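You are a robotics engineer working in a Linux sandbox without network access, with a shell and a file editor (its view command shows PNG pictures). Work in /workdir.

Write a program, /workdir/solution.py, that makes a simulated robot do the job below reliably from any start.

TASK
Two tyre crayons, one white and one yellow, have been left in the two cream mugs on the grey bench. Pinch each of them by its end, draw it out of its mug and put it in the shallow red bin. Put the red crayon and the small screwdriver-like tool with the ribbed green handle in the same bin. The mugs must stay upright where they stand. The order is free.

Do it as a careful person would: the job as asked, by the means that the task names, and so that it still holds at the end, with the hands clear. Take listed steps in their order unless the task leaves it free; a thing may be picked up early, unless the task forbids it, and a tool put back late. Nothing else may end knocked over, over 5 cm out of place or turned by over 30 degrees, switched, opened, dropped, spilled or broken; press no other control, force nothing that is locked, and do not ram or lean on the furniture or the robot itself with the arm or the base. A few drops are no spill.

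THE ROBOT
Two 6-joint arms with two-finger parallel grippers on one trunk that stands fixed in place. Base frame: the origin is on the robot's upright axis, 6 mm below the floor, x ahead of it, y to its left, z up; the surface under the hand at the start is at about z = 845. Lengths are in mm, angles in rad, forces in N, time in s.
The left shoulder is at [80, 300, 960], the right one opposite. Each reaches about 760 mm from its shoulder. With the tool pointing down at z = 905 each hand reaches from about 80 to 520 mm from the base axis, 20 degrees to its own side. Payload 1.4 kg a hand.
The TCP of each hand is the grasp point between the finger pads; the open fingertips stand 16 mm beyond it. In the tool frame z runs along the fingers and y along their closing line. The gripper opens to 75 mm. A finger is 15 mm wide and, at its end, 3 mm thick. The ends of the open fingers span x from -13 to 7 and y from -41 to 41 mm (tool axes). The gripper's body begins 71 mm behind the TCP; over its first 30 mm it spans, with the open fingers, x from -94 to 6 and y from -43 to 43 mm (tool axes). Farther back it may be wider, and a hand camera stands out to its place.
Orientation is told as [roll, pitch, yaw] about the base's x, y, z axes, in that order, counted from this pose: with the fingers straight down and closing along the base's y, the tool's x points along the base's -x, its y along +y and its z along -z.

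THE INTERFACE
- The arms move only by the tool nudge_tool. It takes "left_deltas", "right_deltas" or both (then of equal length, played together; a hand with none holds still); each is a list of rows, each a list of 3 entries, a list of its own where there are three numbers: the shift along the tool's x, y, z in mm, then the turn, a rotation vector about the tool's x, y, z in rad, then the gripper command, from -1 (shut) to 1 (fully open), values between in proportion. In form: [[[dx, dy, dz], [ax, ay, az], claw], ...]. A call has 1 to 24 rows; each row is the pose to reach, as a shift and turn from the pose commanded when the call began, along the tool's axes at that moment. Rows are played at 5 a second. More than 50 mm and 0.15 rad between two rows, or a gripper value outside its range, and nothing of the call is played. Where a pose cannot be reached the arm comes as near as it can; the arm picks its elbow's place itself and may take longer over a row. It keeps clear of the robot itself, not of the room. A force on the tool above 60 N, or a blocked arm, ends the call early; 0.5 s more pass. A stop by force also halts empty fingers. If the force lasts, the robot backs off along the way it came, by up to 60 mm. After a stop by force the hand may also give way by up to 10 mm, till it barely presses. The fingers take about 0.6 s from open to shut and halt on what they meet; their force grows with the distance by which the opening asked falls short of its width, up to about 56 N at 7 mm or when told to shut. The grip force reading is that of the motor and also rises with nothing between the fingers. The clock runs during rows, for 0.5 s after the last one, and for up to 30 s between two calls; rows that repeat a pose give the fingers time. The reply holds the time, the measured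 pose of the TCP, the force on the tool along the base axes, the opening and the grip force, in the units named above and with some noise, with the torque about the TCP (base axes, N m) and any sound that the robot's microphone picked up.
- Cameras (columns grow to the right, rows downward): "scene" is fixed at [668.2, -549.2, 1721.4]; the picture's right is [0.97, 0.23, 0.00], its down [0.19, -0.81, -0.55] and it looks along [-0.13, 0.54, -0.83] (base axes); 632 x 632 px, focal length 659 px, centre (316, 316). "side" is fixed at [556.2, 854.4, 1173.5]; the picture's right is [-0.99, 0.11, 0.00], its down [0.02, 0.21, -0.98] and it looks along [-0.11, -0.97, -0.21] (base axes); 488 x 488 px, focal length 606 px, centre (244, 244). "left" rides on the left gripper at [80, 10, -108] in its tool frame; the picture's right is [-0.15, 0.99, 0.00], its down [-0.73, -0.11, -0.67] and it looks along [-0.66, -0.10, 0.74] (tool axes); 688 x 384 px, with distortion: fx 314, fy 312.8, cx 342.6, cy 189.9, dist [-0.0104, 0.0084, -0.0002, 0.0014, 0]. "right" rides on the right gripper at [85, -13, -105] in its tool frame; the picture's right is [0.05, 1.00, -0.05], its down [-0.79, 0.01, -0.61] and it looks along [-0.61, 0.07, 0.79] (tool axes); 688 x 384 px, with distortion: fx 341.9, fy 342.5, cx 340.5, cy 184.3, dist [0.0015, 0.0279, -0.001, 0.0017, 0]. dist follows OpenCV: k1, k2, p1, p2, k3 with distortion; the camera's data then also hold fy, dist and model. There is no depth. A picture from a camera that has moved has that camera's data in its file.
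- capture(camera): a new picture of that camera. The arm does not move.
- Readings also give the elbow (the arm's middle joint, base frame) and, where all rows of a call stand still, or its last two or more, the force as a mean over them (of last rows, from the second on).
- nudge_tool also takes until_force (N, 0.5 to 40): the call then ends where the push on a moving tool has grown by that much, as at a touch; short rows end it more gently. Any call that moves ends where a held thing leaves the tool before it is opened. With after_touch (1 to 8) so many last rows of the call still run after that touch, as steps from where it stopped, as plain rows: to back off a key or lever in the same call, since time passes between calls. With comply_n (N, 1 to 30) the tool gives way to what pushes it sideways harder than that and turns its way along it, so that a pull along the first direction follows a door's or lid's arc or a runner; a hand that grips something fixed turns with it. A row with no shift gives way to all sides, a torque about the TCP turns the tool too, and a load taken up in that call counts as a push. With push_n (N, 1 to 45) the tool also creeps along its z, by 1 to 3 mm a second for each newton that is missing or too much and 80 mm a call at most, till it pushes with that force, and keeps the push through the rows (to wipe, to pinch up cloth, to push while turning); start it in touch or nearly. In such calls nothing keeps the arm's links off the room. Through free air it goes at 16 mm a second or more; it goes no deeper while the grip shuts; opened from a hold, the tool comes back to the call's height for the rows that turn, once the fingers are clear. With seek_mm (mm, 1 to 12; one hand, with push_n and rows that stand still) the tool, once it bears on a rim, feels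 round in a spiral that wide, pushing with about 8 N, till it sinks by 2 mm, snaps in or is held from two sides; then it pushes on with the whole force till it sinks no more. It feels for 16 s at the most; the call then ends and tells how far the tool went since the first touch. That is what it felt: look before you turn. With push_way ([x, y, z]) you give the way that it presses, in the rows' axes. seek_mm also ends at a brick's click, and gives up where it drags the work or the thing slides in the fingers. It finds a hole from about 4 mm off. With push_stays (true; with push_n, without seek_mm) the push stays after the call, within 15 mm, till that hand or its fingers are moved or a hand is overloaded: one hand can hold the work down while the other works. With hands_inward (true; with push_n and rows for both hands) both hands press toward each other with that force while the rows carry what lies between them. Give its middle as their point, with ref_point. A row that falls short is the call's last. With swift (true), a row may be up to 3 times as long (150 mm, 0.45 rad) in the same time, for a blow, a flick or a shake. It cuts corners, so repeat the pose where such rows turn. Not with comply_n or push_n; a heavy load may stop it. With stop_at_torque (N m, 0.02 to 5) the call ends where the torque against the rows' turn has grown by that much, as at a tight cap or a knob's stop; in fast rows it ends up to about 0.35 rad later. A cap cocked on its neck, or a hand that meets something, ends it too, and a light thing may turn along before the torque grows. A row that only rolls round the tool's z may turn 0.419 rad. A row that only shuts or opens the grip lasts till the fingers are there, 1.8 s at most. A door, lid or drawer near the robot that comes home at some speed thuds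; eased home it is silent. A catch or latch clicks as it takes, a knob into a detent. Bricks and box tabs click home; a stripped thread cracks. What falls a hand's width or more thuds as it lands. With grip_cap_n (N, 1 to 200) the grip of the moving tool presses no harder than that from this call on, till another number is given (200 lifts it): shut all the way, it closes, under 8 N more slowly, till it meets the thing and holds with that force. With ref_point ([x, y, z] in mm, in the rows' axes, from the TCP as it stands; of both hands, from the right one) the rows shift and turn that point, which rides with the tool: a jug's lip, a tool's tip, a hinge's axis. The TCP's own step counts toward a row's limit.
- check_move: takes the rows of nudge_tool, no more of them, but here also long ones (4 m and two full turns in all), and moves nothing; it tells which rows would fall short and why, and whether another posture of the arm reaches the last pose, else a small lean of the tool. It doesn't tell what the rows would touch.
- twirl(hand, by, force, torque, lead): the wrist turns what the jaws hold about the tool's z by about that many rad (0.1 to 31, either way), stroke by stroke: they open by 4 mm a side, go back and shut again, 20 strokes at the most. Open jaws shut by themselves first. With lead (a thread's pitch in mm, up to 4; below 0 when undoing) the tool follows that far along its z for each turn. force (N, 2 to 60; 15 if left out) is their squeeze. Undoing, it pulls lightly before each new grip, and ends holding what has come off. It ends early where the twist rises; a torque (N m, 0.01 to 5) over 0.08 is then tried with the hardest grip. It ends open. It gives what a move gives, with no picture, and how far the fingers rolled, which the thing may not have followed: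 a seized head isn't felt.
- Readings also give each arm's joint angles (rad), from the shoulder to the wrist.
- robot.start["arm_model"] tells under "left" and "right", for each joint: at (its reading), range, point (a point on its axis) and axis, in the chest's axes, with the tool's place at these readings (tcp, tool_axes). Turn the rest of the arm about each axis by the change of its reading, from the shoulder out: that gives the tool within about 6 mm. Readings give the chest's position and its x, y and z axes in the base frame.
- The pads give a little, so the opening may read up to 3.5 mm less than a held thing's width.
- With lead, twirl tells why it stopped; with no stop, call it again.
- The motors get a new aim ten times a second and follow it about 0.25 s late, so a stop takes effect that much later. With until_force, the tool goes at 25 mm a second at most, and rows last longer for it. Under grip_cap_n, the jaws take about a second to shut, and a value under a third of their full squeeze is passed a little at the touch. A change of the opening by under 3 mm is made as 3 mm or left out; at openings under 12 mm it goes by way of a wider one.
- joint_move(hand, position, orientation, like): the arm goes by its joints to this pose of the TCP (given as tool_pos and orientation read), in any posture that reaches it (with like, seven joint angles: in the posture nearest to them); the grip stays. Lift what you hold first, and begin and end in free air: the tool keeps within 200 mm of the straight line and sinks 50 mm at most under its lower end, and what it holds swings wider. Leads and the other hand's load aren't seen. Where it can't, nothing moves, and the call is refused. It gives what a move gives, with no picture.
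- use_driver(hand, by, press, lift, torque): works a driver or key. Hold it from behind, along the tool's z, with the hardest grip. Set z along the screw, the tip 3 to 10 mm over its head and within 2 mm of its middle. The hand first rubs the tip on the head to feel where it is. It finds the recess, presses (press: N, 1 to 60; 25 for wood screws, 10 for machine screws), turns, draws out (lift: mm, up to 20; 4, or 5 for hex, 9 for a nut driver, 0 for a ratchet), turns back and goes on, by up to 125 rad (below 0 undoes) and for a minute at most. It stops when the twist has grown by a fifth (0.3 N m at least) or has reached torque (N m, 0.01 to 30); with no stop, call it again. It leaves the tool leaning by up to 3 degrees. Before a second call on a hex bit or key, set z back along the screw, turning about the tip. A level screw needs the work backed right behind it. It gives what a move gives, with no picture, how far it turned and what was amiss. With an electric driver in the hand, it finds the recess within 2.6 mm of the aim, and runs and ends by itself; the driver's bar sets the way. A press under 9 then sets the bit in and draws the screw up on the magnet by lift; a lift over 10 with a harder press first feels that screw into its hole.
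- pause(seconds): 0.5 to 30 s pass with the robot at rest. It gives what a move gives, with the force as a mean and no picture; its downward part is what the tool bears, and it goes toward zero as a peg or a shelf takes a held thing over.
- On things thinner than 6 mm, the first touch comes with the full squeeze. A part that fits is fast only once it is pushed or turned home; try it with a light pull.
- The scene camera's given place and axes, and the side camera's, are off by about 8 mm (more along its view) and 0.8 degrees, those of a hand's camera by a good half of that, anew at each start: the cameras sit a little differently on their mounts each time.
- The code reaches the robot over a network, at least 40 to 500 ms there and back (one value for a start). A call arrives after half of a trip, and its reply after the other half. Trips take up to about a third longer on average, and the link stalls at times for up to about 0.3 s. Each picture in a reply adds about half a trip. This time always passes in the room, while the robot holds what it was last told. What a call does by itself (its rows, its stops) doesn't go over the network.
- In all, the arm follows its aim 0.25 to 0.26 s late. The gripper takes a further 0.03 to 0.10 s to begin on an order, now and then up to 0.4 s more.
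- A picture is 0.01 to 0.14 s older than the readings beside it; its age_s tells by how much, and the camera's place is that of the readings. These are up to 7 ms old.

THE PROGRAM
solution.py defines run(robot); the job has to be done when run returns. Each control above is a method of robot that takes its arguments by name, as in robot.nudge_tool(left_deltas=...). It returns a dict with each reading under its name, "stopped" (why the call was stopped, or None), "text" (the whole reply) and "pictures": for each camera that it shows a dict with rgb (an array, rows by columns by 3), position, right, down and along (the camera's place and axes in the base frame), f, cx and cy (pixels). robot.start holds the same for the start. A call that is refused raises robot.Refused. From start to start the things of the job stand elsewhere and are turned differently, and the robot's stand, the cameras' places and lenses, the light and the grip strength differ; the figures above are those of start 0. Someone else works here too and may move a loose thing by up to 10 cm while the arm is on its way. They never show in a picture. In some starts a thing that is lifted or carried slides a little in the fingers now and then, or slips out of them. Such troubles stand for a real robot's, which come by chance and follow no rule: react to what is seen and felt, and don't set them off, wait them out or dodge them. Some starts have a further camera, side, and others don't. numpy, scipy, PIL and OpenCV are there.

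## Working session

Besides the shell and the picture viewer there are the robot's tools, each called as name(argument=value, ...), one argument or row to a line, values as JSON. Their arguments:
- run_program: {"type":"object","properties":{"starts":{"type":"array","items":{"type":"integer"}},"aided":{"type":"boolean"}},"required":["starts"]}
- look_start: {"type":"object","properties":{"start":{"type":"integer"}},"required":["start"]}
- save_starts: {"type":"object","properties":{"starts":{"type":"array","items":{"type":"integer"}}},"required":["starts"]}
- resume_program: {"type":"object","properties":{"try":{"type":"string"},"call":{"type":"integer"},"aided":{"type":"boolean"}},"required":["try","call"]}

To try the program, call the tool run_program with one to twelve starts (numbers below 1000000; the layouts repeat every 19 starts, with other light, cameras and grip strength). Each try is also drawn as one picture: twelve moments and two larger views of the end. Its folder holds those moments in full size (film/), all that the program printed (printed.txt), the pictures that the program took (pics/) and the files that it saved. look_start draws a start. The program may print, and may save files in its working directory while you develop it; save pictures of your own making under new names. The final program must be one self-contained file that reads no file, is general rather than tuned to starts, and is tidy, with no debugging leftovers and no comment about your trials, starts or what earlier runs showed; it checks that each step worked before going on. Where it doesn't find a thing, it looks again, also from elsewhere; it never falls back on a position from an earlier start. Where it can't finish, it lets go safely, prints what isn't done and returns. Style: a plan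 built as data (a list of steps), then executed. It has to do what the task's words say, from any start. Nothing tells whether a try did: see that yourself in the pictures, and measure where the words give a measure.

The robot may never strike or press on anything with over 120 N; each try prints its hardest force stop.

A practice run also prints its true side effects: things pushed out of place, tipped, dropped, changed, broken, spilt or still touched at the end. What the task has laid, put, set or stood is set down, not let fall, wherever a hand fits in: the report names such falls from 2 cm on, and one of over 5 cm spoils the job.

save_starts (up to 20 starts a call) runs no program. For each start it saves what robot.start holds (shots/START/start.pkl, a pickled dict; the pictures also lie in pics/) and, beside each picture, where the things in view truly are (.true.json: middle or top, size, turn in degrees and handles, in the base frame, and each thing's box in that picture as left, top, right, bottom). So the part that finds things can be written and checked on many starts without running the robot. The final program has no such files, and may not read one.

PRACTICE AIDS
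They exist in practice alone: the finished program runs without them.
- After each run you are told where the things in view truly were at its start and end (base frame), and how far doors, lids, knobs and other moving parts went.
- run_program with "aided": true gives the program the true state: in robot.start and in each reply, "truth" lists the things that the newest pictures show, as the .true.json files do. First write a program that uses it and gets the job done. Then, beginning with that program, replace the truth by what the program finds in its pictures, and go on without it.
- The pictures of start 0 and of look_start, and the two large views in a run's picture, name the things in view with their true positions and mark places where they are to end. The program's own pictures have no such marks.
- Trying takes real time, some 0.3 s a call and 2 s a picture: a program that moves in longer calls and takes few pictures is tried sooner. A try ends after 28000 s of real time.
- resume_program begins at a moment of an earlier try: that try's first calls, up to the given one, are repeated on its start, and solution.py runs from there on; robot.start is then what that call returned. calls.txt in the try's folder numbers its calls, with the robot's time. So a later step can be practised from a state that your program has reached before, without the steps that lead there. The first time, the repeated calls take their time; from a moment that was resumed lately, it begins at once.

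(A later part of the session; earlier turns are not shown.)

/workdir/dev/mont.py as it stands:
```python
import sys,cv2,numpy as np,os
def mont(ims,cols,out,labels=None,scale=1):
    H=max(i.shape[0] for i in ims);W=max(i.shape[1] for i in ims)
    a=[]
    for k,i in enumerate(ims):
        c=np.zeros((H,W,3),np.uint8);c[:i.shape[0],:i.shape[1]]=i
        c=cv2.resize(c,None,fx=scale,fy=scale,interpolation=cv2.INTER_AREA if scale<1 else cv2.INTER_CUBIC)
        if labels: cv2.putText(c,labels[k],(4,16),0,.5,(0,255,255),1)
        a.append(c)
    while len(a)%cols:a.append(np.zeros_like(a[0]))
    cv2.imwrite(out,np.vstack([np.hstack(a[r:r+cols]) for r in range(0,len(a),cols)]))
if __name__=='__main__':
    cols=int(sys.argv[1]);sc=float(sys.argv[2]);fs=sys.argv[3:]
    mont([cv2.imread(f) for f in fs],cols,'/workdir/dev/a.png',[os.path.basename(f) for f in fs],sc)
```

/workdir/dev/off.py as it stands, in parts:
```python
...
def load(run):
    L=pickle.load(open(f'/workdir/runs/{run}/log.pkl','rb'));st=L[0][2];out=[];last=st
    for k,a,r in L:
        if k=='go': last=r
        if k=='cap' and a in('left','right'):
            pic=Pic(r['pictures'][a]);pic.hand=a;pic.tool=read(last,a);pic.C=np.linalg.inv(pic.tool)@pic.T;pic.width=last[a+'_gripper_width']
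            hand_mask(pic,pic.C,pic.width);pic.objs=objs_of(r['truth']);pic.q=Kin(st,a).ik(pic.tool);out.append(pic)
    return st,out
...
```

run_program(
  starts=[20,27,28,29,30,31,32,33,34,35,36,37],
  aided=true,
)

```text
start 20: the program ran to its end; ended at 62 s after 33 calls; force stops 0; side effects: none; picture: runs/009_start20/film.png
truly, at the start (base frame, mm): tyre crayon middle [474.0, 386.0, 844.0], turned -35.0 degrees; parts bin middle [489.0, 111.0, 860.0], turned -166.0 degrees; tyre crayon middle [529.0, 245.0, 900.0], turned -131.0 degrees; valve core driver middle [523.0, -215.0, 847.0], turned 70.0 degrees; tyre crayon middle [501.0, 7.0, 900.0], turned -145.0 degrees; mug middle [515.0, 259.0, 883.0], turned 163.0 degrees; mug middle [492.0, -17.0, 883.0], turned -140.0 degrees; funnel middle [525.0, -443.0, 898.0], turned 44.0 degrees; oil filter middle [626.0, -137.0, 882.0], turned -92.0 degrees; motor oil bottle middle [638.0, -460.0, 947.0], turned 96.0 degrees; brake disc middle [574.0, 624.0, 859.0], turned -98.0 degrees; lid middle [638.0, -460.0, 1051.0], turned 96.0 degrees; shop rag middle [506.0, -650.0, 837.0], its own corners [[625.0, -708.0, 837.0], [625.0, -706.0, 838.0], [386.0, -699.0, 838.0], [385.0, -701.0, 837.0]], 51% lying open; oil filter middle [644.0, -1.0, 882.0], turned -52.0 degrees; oil can middle [775.0, -390.0, 929.0], turned -46.0 degrees; oil filter middle [643.0, 350.0, 882.0], turned -107.0 degrees
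truly, at the end (base frame, mm): tyre crayon middle [474.0, 386.0, 844.0], turned -35.0 degrees; parts bin middle [489.0, 111.0, 860.0], turned -166.0 degrees; tyre crayon middle [529.0, 245.0, 900.0], turned -131.0 degrees; valve core driver middle [523.0, -215.0, 847.0], turned 70.0 degrees; tyre crayon middle [501.0, 7.0, 900.0], turned -145.0 degrees; mug middle [515.0, 259.0, 883.0], turned 163.0 degrees; mug middle [492.0, -17.0, 883.0], turned -140.0 degrees; funnel middle [525.0, -443.0, 898.0], turned 44.0 degrees; lid middle [638.0, -460.0, 1051.0], turned 96.0 degrees; oil filter middle [643.0, 350.0, 882.0], turned -107.0 degrees; motor oil bottle middle [638.0, -460.0, 947.0], turned 96.0 degrees; oil filter middle [626.0, -137.0, 882.0], turned -92.0 degrees

start 27: the program ran to its end; ended at 56 s after 33 calls; force stops 0; side effects: none; picture: runs/009_start27/film.png
truly, at the start (base frame, mm): tyre crayon middle [474.0, 255.0, 840.0], turned -128.0 degrees; parts bin middle [571.0, -26.0, 856.0], turned -48.0 degrees; tyre crayon middle [616.0, 194.0, 895.0], turned -96.0 degrees; valve core driver middle [513.0, -356.0, 843.0], turned -36.0 degrees; tyre crayon middle [669.0, -196.0, 896.0], turned 134.0 degrees; mug middle [639.0, 215.0, 879.0], turned 23.0 degrees; mug middle [697.0, -190.0, 879.0], turned 45.0 degrees; brake disc middle [562.0, 517.0, 855.0], turned -101.0 degrees; funnel middle [570.0, -535.0, 894.0], turned 89.0 degrees; oil filter middle [803.0, 300.0, 878.0], turned -136.0 degrees
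truly, at the end (base frame, mm): tyre crayon middle [474.0, 255.0, 840.0], turned -128.0 degrees; parts bin middle [571.0, -26.0, 856.0], turned -48.0 degrees; tyre crayon middle [616.0, 194.0, 895.0], turned -96.0 degrees; valve core driver middle [513.0, -356.0, 843.0], turned -36.0 degrees; tyre crayon middle [669.0, -196.0, 896.0], turned 134.0 degrees; mug middle [639.0, 215.0, 879.0], turned 23.0 degrees; mug middle [697.0, -190.0, 879.0], turned 45.0 degrees; brake disc middle [562.0, 517.0, 855.0], turned -101.0 degrees; funnel middle [570.0, -535.0, 894.0], turned 89.0 degrees

start 28: the program ran to its end; ended at 50 s after 33 calls; force stops 0; side effects: none; picture: runs/009_start28/film.png
truly, at the start (base frame, mm): tyre crayon middle [365.0, 442.0, 844.0], turned 72.0 degrees; parts bin middle [450.0, 96.0, 860.0], turned 44.0 degrees; tyre crayon middle [465.0, 319.0, 894.0], turned -41.0 degrees; valve core driver middle [460.0, -185.0, 846.0], turned -74.0 degrees; tyre crayon middle [341.0, -75.0, 900.0], turned -122.0 degrees; mug middle [468.0, 341.0, 883.0], turned 74.0 degrees; mug middle [333.0, -98.0, 883.0], turned -120.0 degrees; funnel middle [427.0, -474.0, 898.0], turned 88.0 degrees; oil filter middle [618.0, 300.0, 882.0], turned -39.0 degrees; oil filter middle [677.0, -151.0, 882.0], turned -46.0 degrees; motor oil bottle middle [616.0, -542.0, 947.0], turned 57.0 degrees; oil filter middle [618.0, -48.0, 882.0], turned -112.0 degrees; shop rag middle [422.0, -668.0, 837.0], its own corners [[537.0, -735.0, 836.0], [537.0, -732.0, 838.0], [299.0, -707.0, 838.0], [298.0, -709.0, 836.0]], 51% lying open; oil filter middle [664.0, 207.0, 882.0], turned -79.0 degrees; brake disc middle [632.0, 532.0, 858.0],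 turned -118.0 degrees
truly, at the end (base frame, mm): tyre crayon middle [365.0, 442.0, 844.0], turned 72.0 degrees; parts bin middle [450.0, 96.0, 860.0], turned 44.0 degrees; tyre crayon middle [465.0, 319.0, 894.0], turned -41.0 degrees; valve core driver middle [460.0, -185.0, 846.0], turned -74.0 degrees; tyre crayon middle [341.0, -75.0, 900.0], turned -122.0 degrees; mug middle [468.0, 341.0, 883.0], turned 74.0 degrees; mug middle [333.0, -98.0, 883.0], turned -120.0 degrees; funnel middle [427.0, -474.0, 898.0], turned 88.0 degrees; oil filter middle [618.0, 300.0, 882.0], turned -39.0 degrees; lid middle [616.0, -542.0, 1051.0], turned 57.0 degrees; motor oil bottle middle [616.0, -542.0, 947.0], turned 57.0 degrees; oil filter middle [664.0, 207.0, 882.0], turned -79.0 degrees

start 29: the program ran to its end; ended at 55 s after 33 calls; force stops 0; side effects: none; picture: runs/009_start29/film.png
truly, at the start (base frame, mm): tyre crayon middle [307.0, 481.0, 843.0], turned -111.0 degrees; parts bin middle [364.0, 163.0, 859.0], turned -48.0 degrees; tyre crayon middle [464.0, 404.0, 897.0], turned -156.0 degrees; valve core driver middle [366.0, -134.0, 845.0], turned -52.0 degrees; tyre crayon middle [573.0, 66.0, 898.0], turned -22.0 degrees; mug middle [478.0, 394.0, 882.0], turned -79.0 degrees; mug middle [551.0, 49.0, 882.0], turned -108.0 degrees; funnel middle [512.0, -412.0, 897.0], turned 144.0 degrees; brake disc middle [489.0, 702.0, 857.0], turned -28.0 degrees; motor oil bottle middle [662.0, -437.0, 946.0], turned 47.0 degrees; shop rag middle [536.0, -582.0, 836.0], its own corners [[663.0, -622.0, 835.0], [662.0, -620.0, 837.0], [425.0, -647.0, 837.0], [424.0, -649.0, 835.0]], 51% lying open; lid middle [662.0, -437.0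, 1050.0], turned 47.0 degrees; oil can middle [757.0, -303.0, 927.0], turned -68.0 degrees; oil filter middle [715.0, -82.0, 881.0], turned -137.0 degrees
truly, at the end (base frame, mm): tyre crayon middle [307.0, 481.0, 843.0], turned -111.0 degrees; parts bin middle [364.0, 163.0, 859.0], turned -48.0 degrees; tyre crayon middle [464.0, 404.0, 897.0], turned -156.0 degrees; valve core driver middle [366.0, -134.0, 845.0], turned -52.0 degrees; tyre crayon middle [573.0, 66.0, 898.0], turned -22.0 degrees; mug middle [478.0, 394.0, 882.0], turned -79.0 degrees; mug middle [551.0, 49.0, 882.0], turned -108.0 degrees; funnel middle [512.0, -412.0, 897.0], turned 144.0 degrees; oil filter middle [625.0, 296.0, 881.0], turned -81.0 degrees; lid middle [662.0, -437.0, 1050.0], turned 47.0 degrees; oil filter middle [633.0, 188.0, 881.0], turned -34.0 degrees; motor oil bottle middle [662.0, -437.0, 946.0], turned 47.0 degrees; shop rag middle [536.0, -582.0, 836.0], its own corners [[663.0, -622.0, 835.0], [662.0, -620.0, 837.0], [425.0, -647.0, 837.0], [424.0, -649.0, 835.0]], 51% lying open; oil filter middle [656.0, 453.0, 881.0], turned -101.0 degrees

start 30: the program ran to its end; ended at 48 s after 33 calls; force stops 0; side effects: none; picture: runs/009_start30/film.png
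truly, at the start (base frame, mm): tyre crayon middle [534.0, 339.0, 840.0], turned -163.0 degrees; parts bin middle [437.0, -8.0, 856.0], turned -175.0 degrees; tyre crayon middle [507.0, 217.0, 891.0], turned 66.0 degrees; valve core driver middle [409.0, -327.0, 843.0], turned 60.0 degrees; tyre crayon middle [461.0, -129.0, 896.0], turned -105.0 degrees; mug middle [491.0, 221.0, 879.0], turned 148.0 degrees; mug middle [458.0, -156.0, 879.0], turned -112.0 degrees; funnel middle [401.0, -481.0, 894.0], turned 83.0 degrees; brake disc middle [613.0, 537.0, 855.0], turned -35.0 degrees; oil filter middle [696.0, -209.0, 878.0], turned -56.0 degrees; oil filter middle [656.0, -67.0, 878.0], turned -38.0 degrees; motor oil bottle middle [656.0, -562.0, 943.0], turned 68.0 degrees; oil can middle [750.0, -473.0, 925.0], turned -74.0 degrees; shop rag middle [445.0, -721.0, 833.0], its own corners [[563.0, -783.0, 833.0], [563.0, -780.0, 834.0], [324.0, -766.0, 834.0], [323.0, -768.0, 833.0]], 51% lying open; oil filter middle [649.0, 253.0, 878.0], turned -45.0 degrees
truly, at the end (base frame, mm): tyre crayon middle [534.0, 339.0, 840.0], turned -163.0 degrees; parts bin middle [437.0, -8.0, 856.0], turned -175.0 degrees; tyre crayon middle [507.0, 217.0, 891.0], turned 66.0 degrees; valve core driver middle [409.0, -327.0, 843.0], turned 60.0 degrees; tyre crayon middle [461.0, -129.0, 896.0], turned -105.0 degrees; mug middle [491.0, 221.0, 879.0], turned 148.0 degrees; mug middle [458.0, -156.0, 879.0], turned -112.0 degrees; funnel middle [401.0, -481.0, 894.0], turned 83.0 degrees; oil filter middle [649.0, 253.0, 878.0], turned -45.0 degrees; lid middle [656.0, -562.0, 1047.0], turned 68.0 degrees

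start 31: the program ran to its end; ended at 50 s after 33 calls; force stops 0; side effects: none; picture: runs/009_start31/film.png
truly, at the start (base frame, mm): tyre crayon middle [486.0, 258.0, 855.0], turned 136.0 degrees; parts bin middle [635.0, -70.0, 870.0], turned 149.0 degrees; tyre crayon middle [671.0, 199.0, 911.0], turned 24.0 degrees; valve core driver middle [406.0, -235.0, 858.0], turned -104.0 degrees; tyre crayon middle [673.0, -236.0, 911.0], turned -126.0 degrees; mug middle [667.0, 180.0, 894.0], turned -80.0 degrees; mug middle [653.0, -250.0, 894.0], turned -153.0 degrees; funnel middle [537.0, -562.0, 909.0], turned 99.0 degrees; brake disc middle [684.0, 470.0, 870.0], turned -57.0 degrees; oil filter middle [789.0, -318.0, 893.0], turned -111.0 degrees; oil filter middle [776.0, 157.0, 893.0], turned -117.0 degrees
truly, at the end (base frame, mm): tyre crayon middle [486.0, 258.0, 855.0], turned 136.0 degrees; parts bin middle [635.0, -70.0, 870.0], turned 149.0 degrees; tyre crayon middle [671.0, 199.0, 911.0], turned 24.0 degrees; valve core driver middle [406.0, -235.0, 858.0], turned -104.0 degrees; tyre crayon middle [673.0, -236.0, 911.0], turned -126.0 degrees; mug middle [667.0, 180.0, 894.0], turned -80.0 degrees; mug middle [653.0, -250.0, 894.0], turned -153.0 degrees; funnel middle [537.0, -562.0, 909.0], turned 99.0 degrees

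start 32: the program ran to its end; ended at 62 s after 33 calls; force stops 0; side effects: none; picture: runs/009_start32/film.png
truly, at the start (base frame, mm): tyre crayon middle [596.0, 317.0, 855.0], turned 79.0 degrees; parts bin middle [599.0, -30.0, 870.0], turned 104.0 degrees; tyre crayon middle [446.0, 225.0, 910.0], turned 169.0 degrees; valve core driver middle [459.0, -260.0, 857.0], turned -63.0 degrees; tyre crayon middle [468.0, -47.0, 910.0], turned -110.0 degrees; mug middle [452.0, 209.0, 894.0], turned -124.0 degrees; mug middle [454.0, -31.0, 894.0], turned 178.0 degrees; funnel middle [439.0, -454.0, 909.0], turned 72.0 degrees; motor oil bottle middle [677.0, -453.0, 958.0], turned 127.0 degrees; lid middle [677.0, -453.0, 1062.0], turned 127.0 degrees; brake disc middle [587.0, 548.0, 869.0], turned -106.0 degrees; shop rag middle [508.0, -672.0, 848.0], its own corners [[629.0, -727.0, 847.0], [628.0, -724.0, 849.0], [390.0, -722.0, 849.0], [388.0, -725.0, 847.0]], 51% lying open; oil filter middle [769.0, -187.0, 893.0], turned -69.0 degrees; oil can middle [804.0, -401.0, 939.0], turned -81.0 degrees
truly, at the end (base frame, mm): tyre crayon middle [596.0, 317.0, 855.0], turned 79.0 degrees; parts bin middle [599.0, -30.0, 870.0], turned 104.0 degrees; tyre crayon middle [446.0, 225.0, 910.0], turned 169.0 degrees; valve core driver middle [459.0, -260.0, 857.0], turned -63.0 degrees; tyre crayon middle [468.0, -47.0, 910.0], turned -110.0 degrees; mug middle [452.0, 209.0, 894.0], turned -124.0 degrees; mug middle [454.0, -31.0, 894.0], turned 178.0 degrees; funnel middle [439.0, -454.0, 909.0], turned 72.0 degrees; lid middle [677.0, -453.0, 1062.0], turned 127.0 degrees; motor oil bottle middle [677.0, -453.0, 958.0], turned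 127.0 degrees; brake disc middle [587.0, 548.0, 869.0], turned -106.0 degrees

start 33: the program ran to its end; ended at 47 s after 33 calls; force stops 0; side effects: none; picture: runs/009_start33/film.png
truly, at the start (base frame, mm): tyre crayon middle [596.0, 336.0, 857.0], turned 102.0 degrees; parts bin middle [591.0, -17.0, 873.0], turned 128.0 degrees; tyre crayon middle [567.0, 163.0, 912.0], turned -22.0 degrees; valve core driver middle [438.0, -251.0, 860.0], turned 169.0 degrees; tyre crayon middle [688.0, -235.0, 913.0], turned -97.0 degrees; mug middle [559.0, 190.0, 896.0], turned 82.0 degrees; mug middle [668.0, -220.0, 896.0], turned -174.0 degrees; funnel middle [544.0, -534.0, 911.0], turned 58.0 degrees; motor oil bottle middle [704.0, -507.0, 960.0], turned 143.0 degrees; brake disc middle [638.0, 596.0, 872.0], turned -49.0 degrees; lid middle [704.0, -507.0, 1064.0], turned 143.0 degrees; oil filter middle [831.0, -216.0, 895.0], turned -100.0 degrees
truly, at the end (base frame, mm): tyre crayon middle [596.0, 336.0, 857.0], turned 102.0 degrees; parts bin middle [591.0, -17.0, 873.0], turned 128.0 degrees; tyre crayon middle [567.0, 163.0, 912.0], turned -22.0 degrees; valve core driver middle [438.0, -251.0, 860.0], turned 169.0 degrees; tyre crayon middle [688.0, -235.0, 913.0], turned -97.0 degrees; mug middle [559.0, 190.0, 896.0], turned 82.0 degrees; mug middle [668.0, -220.0, 896.0], turned -174.0 degrees; funnel middle [544.0, -534.0, 911.0], turned 58.0 degrees

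start 34: the program ran to its end; ended at 50 s after 33 calls; force stops 0; side effects: none; picture: runs/009_start34/film.png
truly, at the start (base frame, mm): tyre crayon middle [433.0, 325.0, 843.0], turned 132.0 degrees; parts bin middle [445.0, 4.0, 859.0], turned 172.0 degrees; tyre crayon middle [463.0, 190.0, 899.0], turned 41.0 degrees; valve core driver middle [454.0, -327.0, 846.0], turned -144.0 degrees; tyre crayon middle [601.0, -125.0, 898.0], turned 55.0 degrees; mug middle [471.0, 170.0, 882.0], turned -35.0 degrees; mug middle [606.0, -155.0, 882.0], turned -60.0 degrees; funnel middle [380.0, -460.0, 897.0], turned 58.0 degrees; brake disc middle [636.0, 441.0, 858.0], turned -59.0 degrees; oil can middle [696.0, -404.0, 928.0], turned -142.0 degrees; oil filter middle [785.0, -258.0, 881.0], turned -119.0 degrees; oil filter middle [752.0, 129.0, 881.0], turned -63.0 degrees; oil filter middle [771.0, -137.0, 881.0], turned -104.0 degrees; motor oil bottle middle [618.0, -645.0, 946.0], turned 99.0 degrees; shop rag middle [404.0, -739.0, 836.0], its own corners [[518.0, -808.0, 836.0], [518.0, -806.0, 837.0], [280.0, -777.0, 837.0], [279.0, -779.0, 836.0]], 51% lying open; lid middle [618.0, -645.0, 1050.0], turned 99.0 degrees
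truly, at the end (base frame, mm): tyre crayon middle [433.0, 325.0, 843.0], turned 132.0 degrees; parts bin middle [445.0, 4.0, 859.0], turned 172.0 degrees; tyre crayon middle [463.0, 190.0, 899.0], turned 41.0 degrees; valve core driver middle [454.0, -327.0, 846.0], turned -144.0 degrees; tyre crayon middle [601.0, -125.0, 898.0], turned 55.0 degrees; mug middle [471.0, 170.0, 882.0], turned -35.0 degrees; mug middle [606.0, -155.0, 882.0], turned -60.0 degrees; funnel middle [380.0, -460.0, 897.0], turned 58.0 degrees; brake disc middle [636.0, 441.0, 858.0], turned -59.0 degrees; oil can middle [696.0, -404.0, 928.0], turned -142.0 degrees

start 35: the program ran to its end; ended at 50 s after 33 calls; force stops 0; side effects: none; picture: runs/009_start35/film.png
truly, at the start (base frame, mm): tyre crayon middle [544.0, 360.0, 838.0], turned 6.0 degrees; parts bin middle [442.0, 81.0, 854.0], turned -119.0 degrees; tyre crayon middle [518.0, 247.0, 889.0], turned 97.0 degrees; valve core driver middle [515.0, -230.0, 841.0], turned -118.0 degrees; tyre crayon middle [387.0, -153.0, 894.0], turned 34.0 degrees; mug middle [503.0, 247.0, 877.0], turned 168.0 degrees; mug middle [390.0, -181.0, 877.0], turned -51.0 degrees; funnel middle [484.0, -376.0, 892.0], turned 79.0 degrees; motor oil bottle middle [586.0, -525.0, 941.0], turned 36.0 degrees; oil filter middle [694.0, -186.0, 876.0], turned -100.0 degrees; lid middle [586.0, -525.0, 1045.0], turned 36.0 degrees; shop rag middle [484.0, -645.0, 831.0], its own corners [[603.0, -707.0, 831.0], [602.0, -704.0, 833.0], [364.0, -690.0, 833.0], [362.0, -692.0, 831.0]], 51% lying open; brake disc middle [656.0, 648.0, 853.0], turned -105.0 degrees
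truly, at the end (base frame, mm): tyre crayon middle [544.0, 360.0, 838.0], turned 6.0 degrees; parts bin middle [442.0, 81.0, 854.0], turned -119.0 degrees; tyre crayon middle [518.0, 247.0, 889.0], turned 97.0 degrees; valve core driver middle [515.0, -230.0, 841.0], turned -118.0 degrees; tyre crayon middle [387.0, -153.0, 894.0], turned 34.0 degrees; mug middle [503.0, 247.0, 877.0], turned 168.0 degrees; mug middle [390.0, -181.0, 877.0], turned -51.0 degrees; funnel middle [484.0, -376.0, 892.0], turned 79.0 degrees; lid middle [586.0, -525.0, 1045.0], turned 36.0 degrees; motor oil bottle middle [586.0, -525.0, 941.0], turned 36.0 degrees

start 36: the program ran to its end; ended at 47 s after 33 calls; force stops 0; side effects: none; picture: runs/009_start36/film.png
truly, at the start (base frame, mm): tyre crayon middle [378.0, 289.0, 855.0], turned -31.0 degrees; parts bin middle [495.0, 54.0, 871.0], turned -169.0 degrees; tyre crayon middle [554.0, 248.0, 909.0], turned -137.0 degrees; valve core driver middle [550.0, -237.0, 858.0], turned 111.0 degrees; tyre crayon middle [585.0, -78.0, 910.0], turned 48.0 degrees; mug middle [569.0, 242.0, 894.0], turned -60.0 degrees; mug middle [594.0, -89.0, 894.0], turned -6.0 degrees; funnel middle [477.0, -470.0, 909.0], turned 95.0 degrees; brake disc middle [498.0, 520.0, 870.0], turned -137.0 degrees; oil filter middle [777.0, 141.0, 893.0], turned -119.0 degrees; oil filter middle [789.0, -178.0, 893.0], turned -90.0 degrees; oil filter middle [814.0, 280.0, 893.0], turned -41.0 degrees; motor oil bottle middle [713.0, -574.0, 958.0], turned 107.0 degrees; oil filter middle [761.0, -43.0, 893.0], turned -38.0 degrees
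truly, at the end (base frame, mm): tyre crayon middle [378.0, 289.0, 855.0], turned -31.0 degrees; parts bin middle [495.0, 54.0, 871.0], turned -169.0 degrees; tyre crayon middle [554.0, 248.0, 909.0], turned -137.0 degrees; valve core driver middle [550.0, -237.0, 858.0], turned 111.0 degrees; tyre crayon middle [585.0, -78.0, 910.0], turned 48.0 degrees; mug middle [569.0, 242.0, 894.0], turned -60.0 degrees; mug middle [594.0, -89.0, 894.0], turned -6.0 degrees; funnel middle [477.0, -470.0, 909.0], turned 95.0 degrees; brake disc middle [498.0, 520.0, 870.0], turned -137.0 degrees

start 37: the program ran to its end; ended at 49 s after 33 calls; force stops 0; side effects: none; picture: runs/009_start37/film.png
truly, at the start (base frame, mm): tyre crayon middle [492.0, 324.0, 843.0], turned -24.0 degrees; parts bin middle [493.0, 19.0, 859.0], turned 31.0 degrees; tyre crayon middle [444.0, 167.0, 899.0], turned -162.0 degrees; valve core driver middle [537.0, -263.0, 845.0], turned -51.0 degrees; tyre crayon middle [688.0, -51.0, 898.0], turned 105.0 degrees; mug middle [444.0, 188.0, 882.0], turned 126.0 degrees; mug middle [705.0, -58.0, 882.0], turned 26.0 degrees; funnel middle [618.0, -442.0, 897.0], turned 112.0 degrees; brake disc middle [641.0, 540.0, 857.0], turned -73.0 degrees; oil filter middle [811.0, -183.0, 881.0], turned -77.0 degrees; motor oil bottle middle [788.0, -507.0, 946.0], turned 71.0 degrees
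truly, at the end (base frame, mm): tyre crayon middle [492.0, 324.0, 843.0], turned -24.0 degrees; parts bin middle [493.0, 19.0, 859.0], turned 31.0 degrees; tyre crayon middle [444.0, 167.0, 899.0], turned -162.0 degrees; valve core driver middle [537.0, -263.0, 845.0], turned -51.0 degrees; tyre crayon middle [688.0, -51.0, 898.0], turned 105.0 degrees; mug middle [444.0, 188.0, 882.0], turned 126.0 degrees; mug middle [705.0, -58.0, 882.0], turned 26.0 degrees; funnel middle [618.0, -442.0, 897.0], turned 112.0 degrees
```

```bash
cd /workdir && cat dev/bund3.py; python3 - <<'E'
import pickle
L=pickle.load(open('runs/009_start20/log.pkl','rb'))
print([(k,kw.get('camera') if kw else None) for k,kw,r in L])
r=L[5][2];print({k:(v if k!='rgb' else v.shape) for k,v in r['pictures']['left'].items()})
print([t for t in L[0][2]['truth']][:7])
print(L[1][2]['text'])
E
```

```text
from off import *
def grav(K,q):
    def U(q):
        T=K.fk(q);a=q[1];b=a+q[2]-K.crook
        return 1.0*(T@[-44,0,-110,1])[2]+1.4*.5*K.L1*np.cos(a)+1.3*(K.L1*np.cos(a)+.65*K.L2*np.cos(b))
    return -np.array([U(q+d)-U(q) for d in np.eye(6)*1e-4])/1e-4*9.81e-3
for run in sys.argv[1:]:
    st,pics=load(run);Ks={h:Kin(st,h) for h in('left','right')}
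    base=max((p.objs for p in pics[3:]),key=len);keys=[k for k in SH if k not in('mri','wall')]
    no=len(base);ns=len(keys);ng=ns+3+4*no;na=29;N=len(pics)
    for p in pics: p.g=grav(Ks[p.hand],p.q)
    def unpack(x):
        S=dict(SH);S.update({k:SH[k]+x[i] for i,k in enumerate(keys)})
        o=[(k,T@small(np.r_[x[ns+3+4*i:ns+6+4*i],0,0,x[ns+6+4*i]/57]),None if sz is None else np.array(sz)+x[ns:ns+3]) for i,(k,T,sz) in enumerate(base)]
        return S,o
    def cam(x,k):
        p=pics[k];a=x[ng+na*(p.hand=='right'):][:na];d=x[ng+2*na+6*k:][:6]
        B=pose(np.eye(3),Ks[p.hand].base)
        return B@small(np.r_[a[20:23],np.radians(a[23:26])])@np.linalg.inv(B)@Ks[p.hand].fk(p.q+np.radians(a[:6]+d+np.r_[0,a[12:17]]*p.g))@small(np.r_[a[26:29],np.radians(a[17:20])])@p.C@small(np.r_[a[6:9],np.radians(a[9:12])])
    sig=np.r_[np.full(ns,1.),np.full(ng-ns,.7),np.tile(np.r_[1,1.5,1.5,3,3,3,4,4,6,.4,.4,.4,.2,.2,.5,1,1,3,3,3,10,10,10,2,2,.001,.001,.001,.001],2),np.tile([.1,.1,.1,.3,.3,.3],N)]
    x=np.zeros(len(sig));Ms={}
    def solve(ks,L,n=2):
        global x
        for _ in range(n):
            S,o=unpack(x);H=np.diag(sig**-2.);g=x*sig**-2.
            for k in ks:
                p=pics[k];idx=np.r_[np.arange(ng) if L<2.5 else np.zeros(0,int),ng+na*(p.hand=='right')+np.arange(na),ng+2*na+6*k+np.arange(6)]
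                def f(x): S,o=unpack(x);return resid(p,cam(x,k),o,S,Ms[k])
                r=f(x)
                if k not in Js or Js[k].shape!=(len(r),len(idx)) : Js[k]=np.array([f(x+1e-3*np.eye(len(x))[i])-r for i in idx]).T/1e-3
                J=Js[k];w=1/(1+(r/(L/4))**2)/(L/4)**2;H[np.ix_(idx,idx)]+=J.T@(J*w[:,None]);g[idx]+=J.T@(w*r)
            x=x-np.linalg.solve(H,g)
        return H
    Js={};es=pickle.load(open(f'/workdir/dev/{run}.e','rb'));good=[]
    S,o=unpack(x)
    for k,p in enumerate(pics):
        Ms[k]=measure(p,p.T@small(es[k]),o,S,3);r=resid(p,p.T@small(es[k]),o,S,Ms[k])
        if np.median(np.abs(r))<.55: good.append(k)
    for L in(60,20,8,4): solve(good,L)
    for L in(10,6,4,3,2,2):
        S,o=unpack(x);Js={}
        for k,p in enumerate(pics): Ms[k]=measure(p,cam(x,k),o,S,L)
        H=solve(range(N),L)
    sd=np.sqrt(np.diag(np.linalg.inv(H)));S,o=unpack(x)
    print(run,{k:round(float(v),2) for k,v in S.items()},x[ns:ng])
    for j in range(2): print('arm',x[ng+na*j:][:na],'\n sd',sd[ng+na*j:][:na])
    for k,p in enumerate(pics): print(' ',p.hand[0],''.join('+' if v>0 else '-' for v in p.q-pics[k-1].q),p.g[3:],x[ng+2*na+6*k:][:6],np.median(np.abs(resid(p,cam(x,k),o,S,Ms[k]))).round(2))
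    print(sd[-6:])
    pickle.dump(([cam(x,k) for k in range(N)],o,S),open(f'/workdir/dev/{run}.cams','wb'))
[('start', None), ('nudge_tool', None), ('nudge_tool', None), ('joint_move', None), ('capture', 'left'), ('nudge_tool', None), ('nudge_tool', None), ('joint_move', None), ('capture', 'right'), ('capture', 'scene'), ('nudge_tool', None), ('capture', 'left'), ('nudge_tool', None), ('capture', 'left'), ('nudge_tool', None), ('capture', 'left'), ('nudge_tool', None), ('capture', 'left'), ('nudge_tool', None), ('capture', 'left'), ('nudge_tool', None), ('nudge_tool', None), ('nudge_tool', None), ('capture', 'right'), ('nudge_tool', None), ('capture', 'right'), ('nudge_tool', None), ('capture', 'right'), ('nudge_tool', None), ('capture', 'right'), ('nudge_tool', None), ('capture', 'right'), ('nudge_tool', None), ('nudge_tool', None)]Traceback (most recent call last):
  File "<stdin>", line 4, in <module>
KeyError: 'left'
```

```bash
cd /workdir && python3 - <<'E'
import pickle,cv2,numpy as np,sys
sys.path.insert(0,'dev')
from mont import mont
L=pickle.load(open('runs/009_start20/log.pkl','rb'))
r=L[4][2];print({k:(v if k!='rgb' else v.shape) for k,v in r['pictures']['left'].items()})
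print([t for t in L[0][2]['truth']][:3])
print(L[1][2]['text'])
import glob
ims=[]
for d in sorted(glob.glob('runs/00[89]_*'),key=lambda d:d[-2:]):
    L=pickle.load(open(d+'/log.pkl','rb'));c=[r['pictures'][kw['camera']]['rgb'] for k,kw,r in L if k=='capture']
    if len(c)<13: continue
    for i in (6,7,11,12): ims.append(c[i][:280,200:500,::-1][::-1,::-1])
mont(ims[:48],8,'dev/a.png',scale=.8)
E
```

```text
{'position': array([ 158.2,  302.3, 1086.1]), 'right': array([0.0496, 0.998 , 0.0373]), 'down': array([ 0.1827, -0.0457,  0.9821]), 'along': array([ 0.9819, -0.0419, -0.1846]), 'f': 311.7, 'cx': 338.1, 'cy': 192.1, 'fy': 312.1, 'dist': array([ 0.04  , -0.0048, -0.0007,  0.0009,  0.    ]), 'model': 'radial', 'age_s': 0.107, 'rgb': (384, 688, 3)}
[{'name': 'tyre crayon', 'centre': [474.0, 386.0, 844.0], 'size': [115.0, 15.0, 17.0], 'yaw': -35.0, 'tilt': 0, 'foot_top_z': [836.0, 853.0]}, {'name': 'parts bin', 'centre': [489.0, 111.0, 860.0], 'size': [153.0, 105.0, 48.0], 'yaw': -166.0, 'tilt': 0, 'foot_top_z': [836.0, 884.0]}, {'name': 'tyre crayon', 'centre': [529.0, 245.0, 900.0], 'size': [115.0, 15.0, 17.0], 'yaw': -131.0, 'tilt': 90, 'foot_top_z': [843.0, 958.0]}]
time_s: 2.0
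left_tool_pos: [278.6, 577.7, 975.7]
left_orientation: [0.012, 0.007, 0.002]
left_force: [1.0, 1.0, -1.6]
left_wrist_torque: [0.0, -0.02, 0.0]
left_gripper_width: 75.1
left_finger_force: 0.0
left_joint angles: [-0.808, 0.428, 0.0, 1.323, 1.388, 1.585, -0.806]
left_elbow: [149.1, 394.1, 1200.0]
right_tool_pos: [397.0, -302.1, 884.5]
right_orientation: [0.004, -0.002, 0.0]
right_force: [0.3, -0.1, 0.5]
right_wrist_torque: [-0.01, -0.03, 0.03]
right_gripper_width: 75.1
right_finger_force: 0.0
right_joint angles: [-0.007, 0.466, 0.0, 1.63, 1.044, 1.567, -0.005]
right_elbow: [199.0, -301.0, 1196.0]
left joints allow a turn about the tool's z of: [1.222, -2.967]
chest position: [0.1, -0.0, 960.0]
chest axes: [[1.0, 0.0, 0.0], [0.0, 1.0, 0.0], [0.0, 0.0, 1.0]]
```

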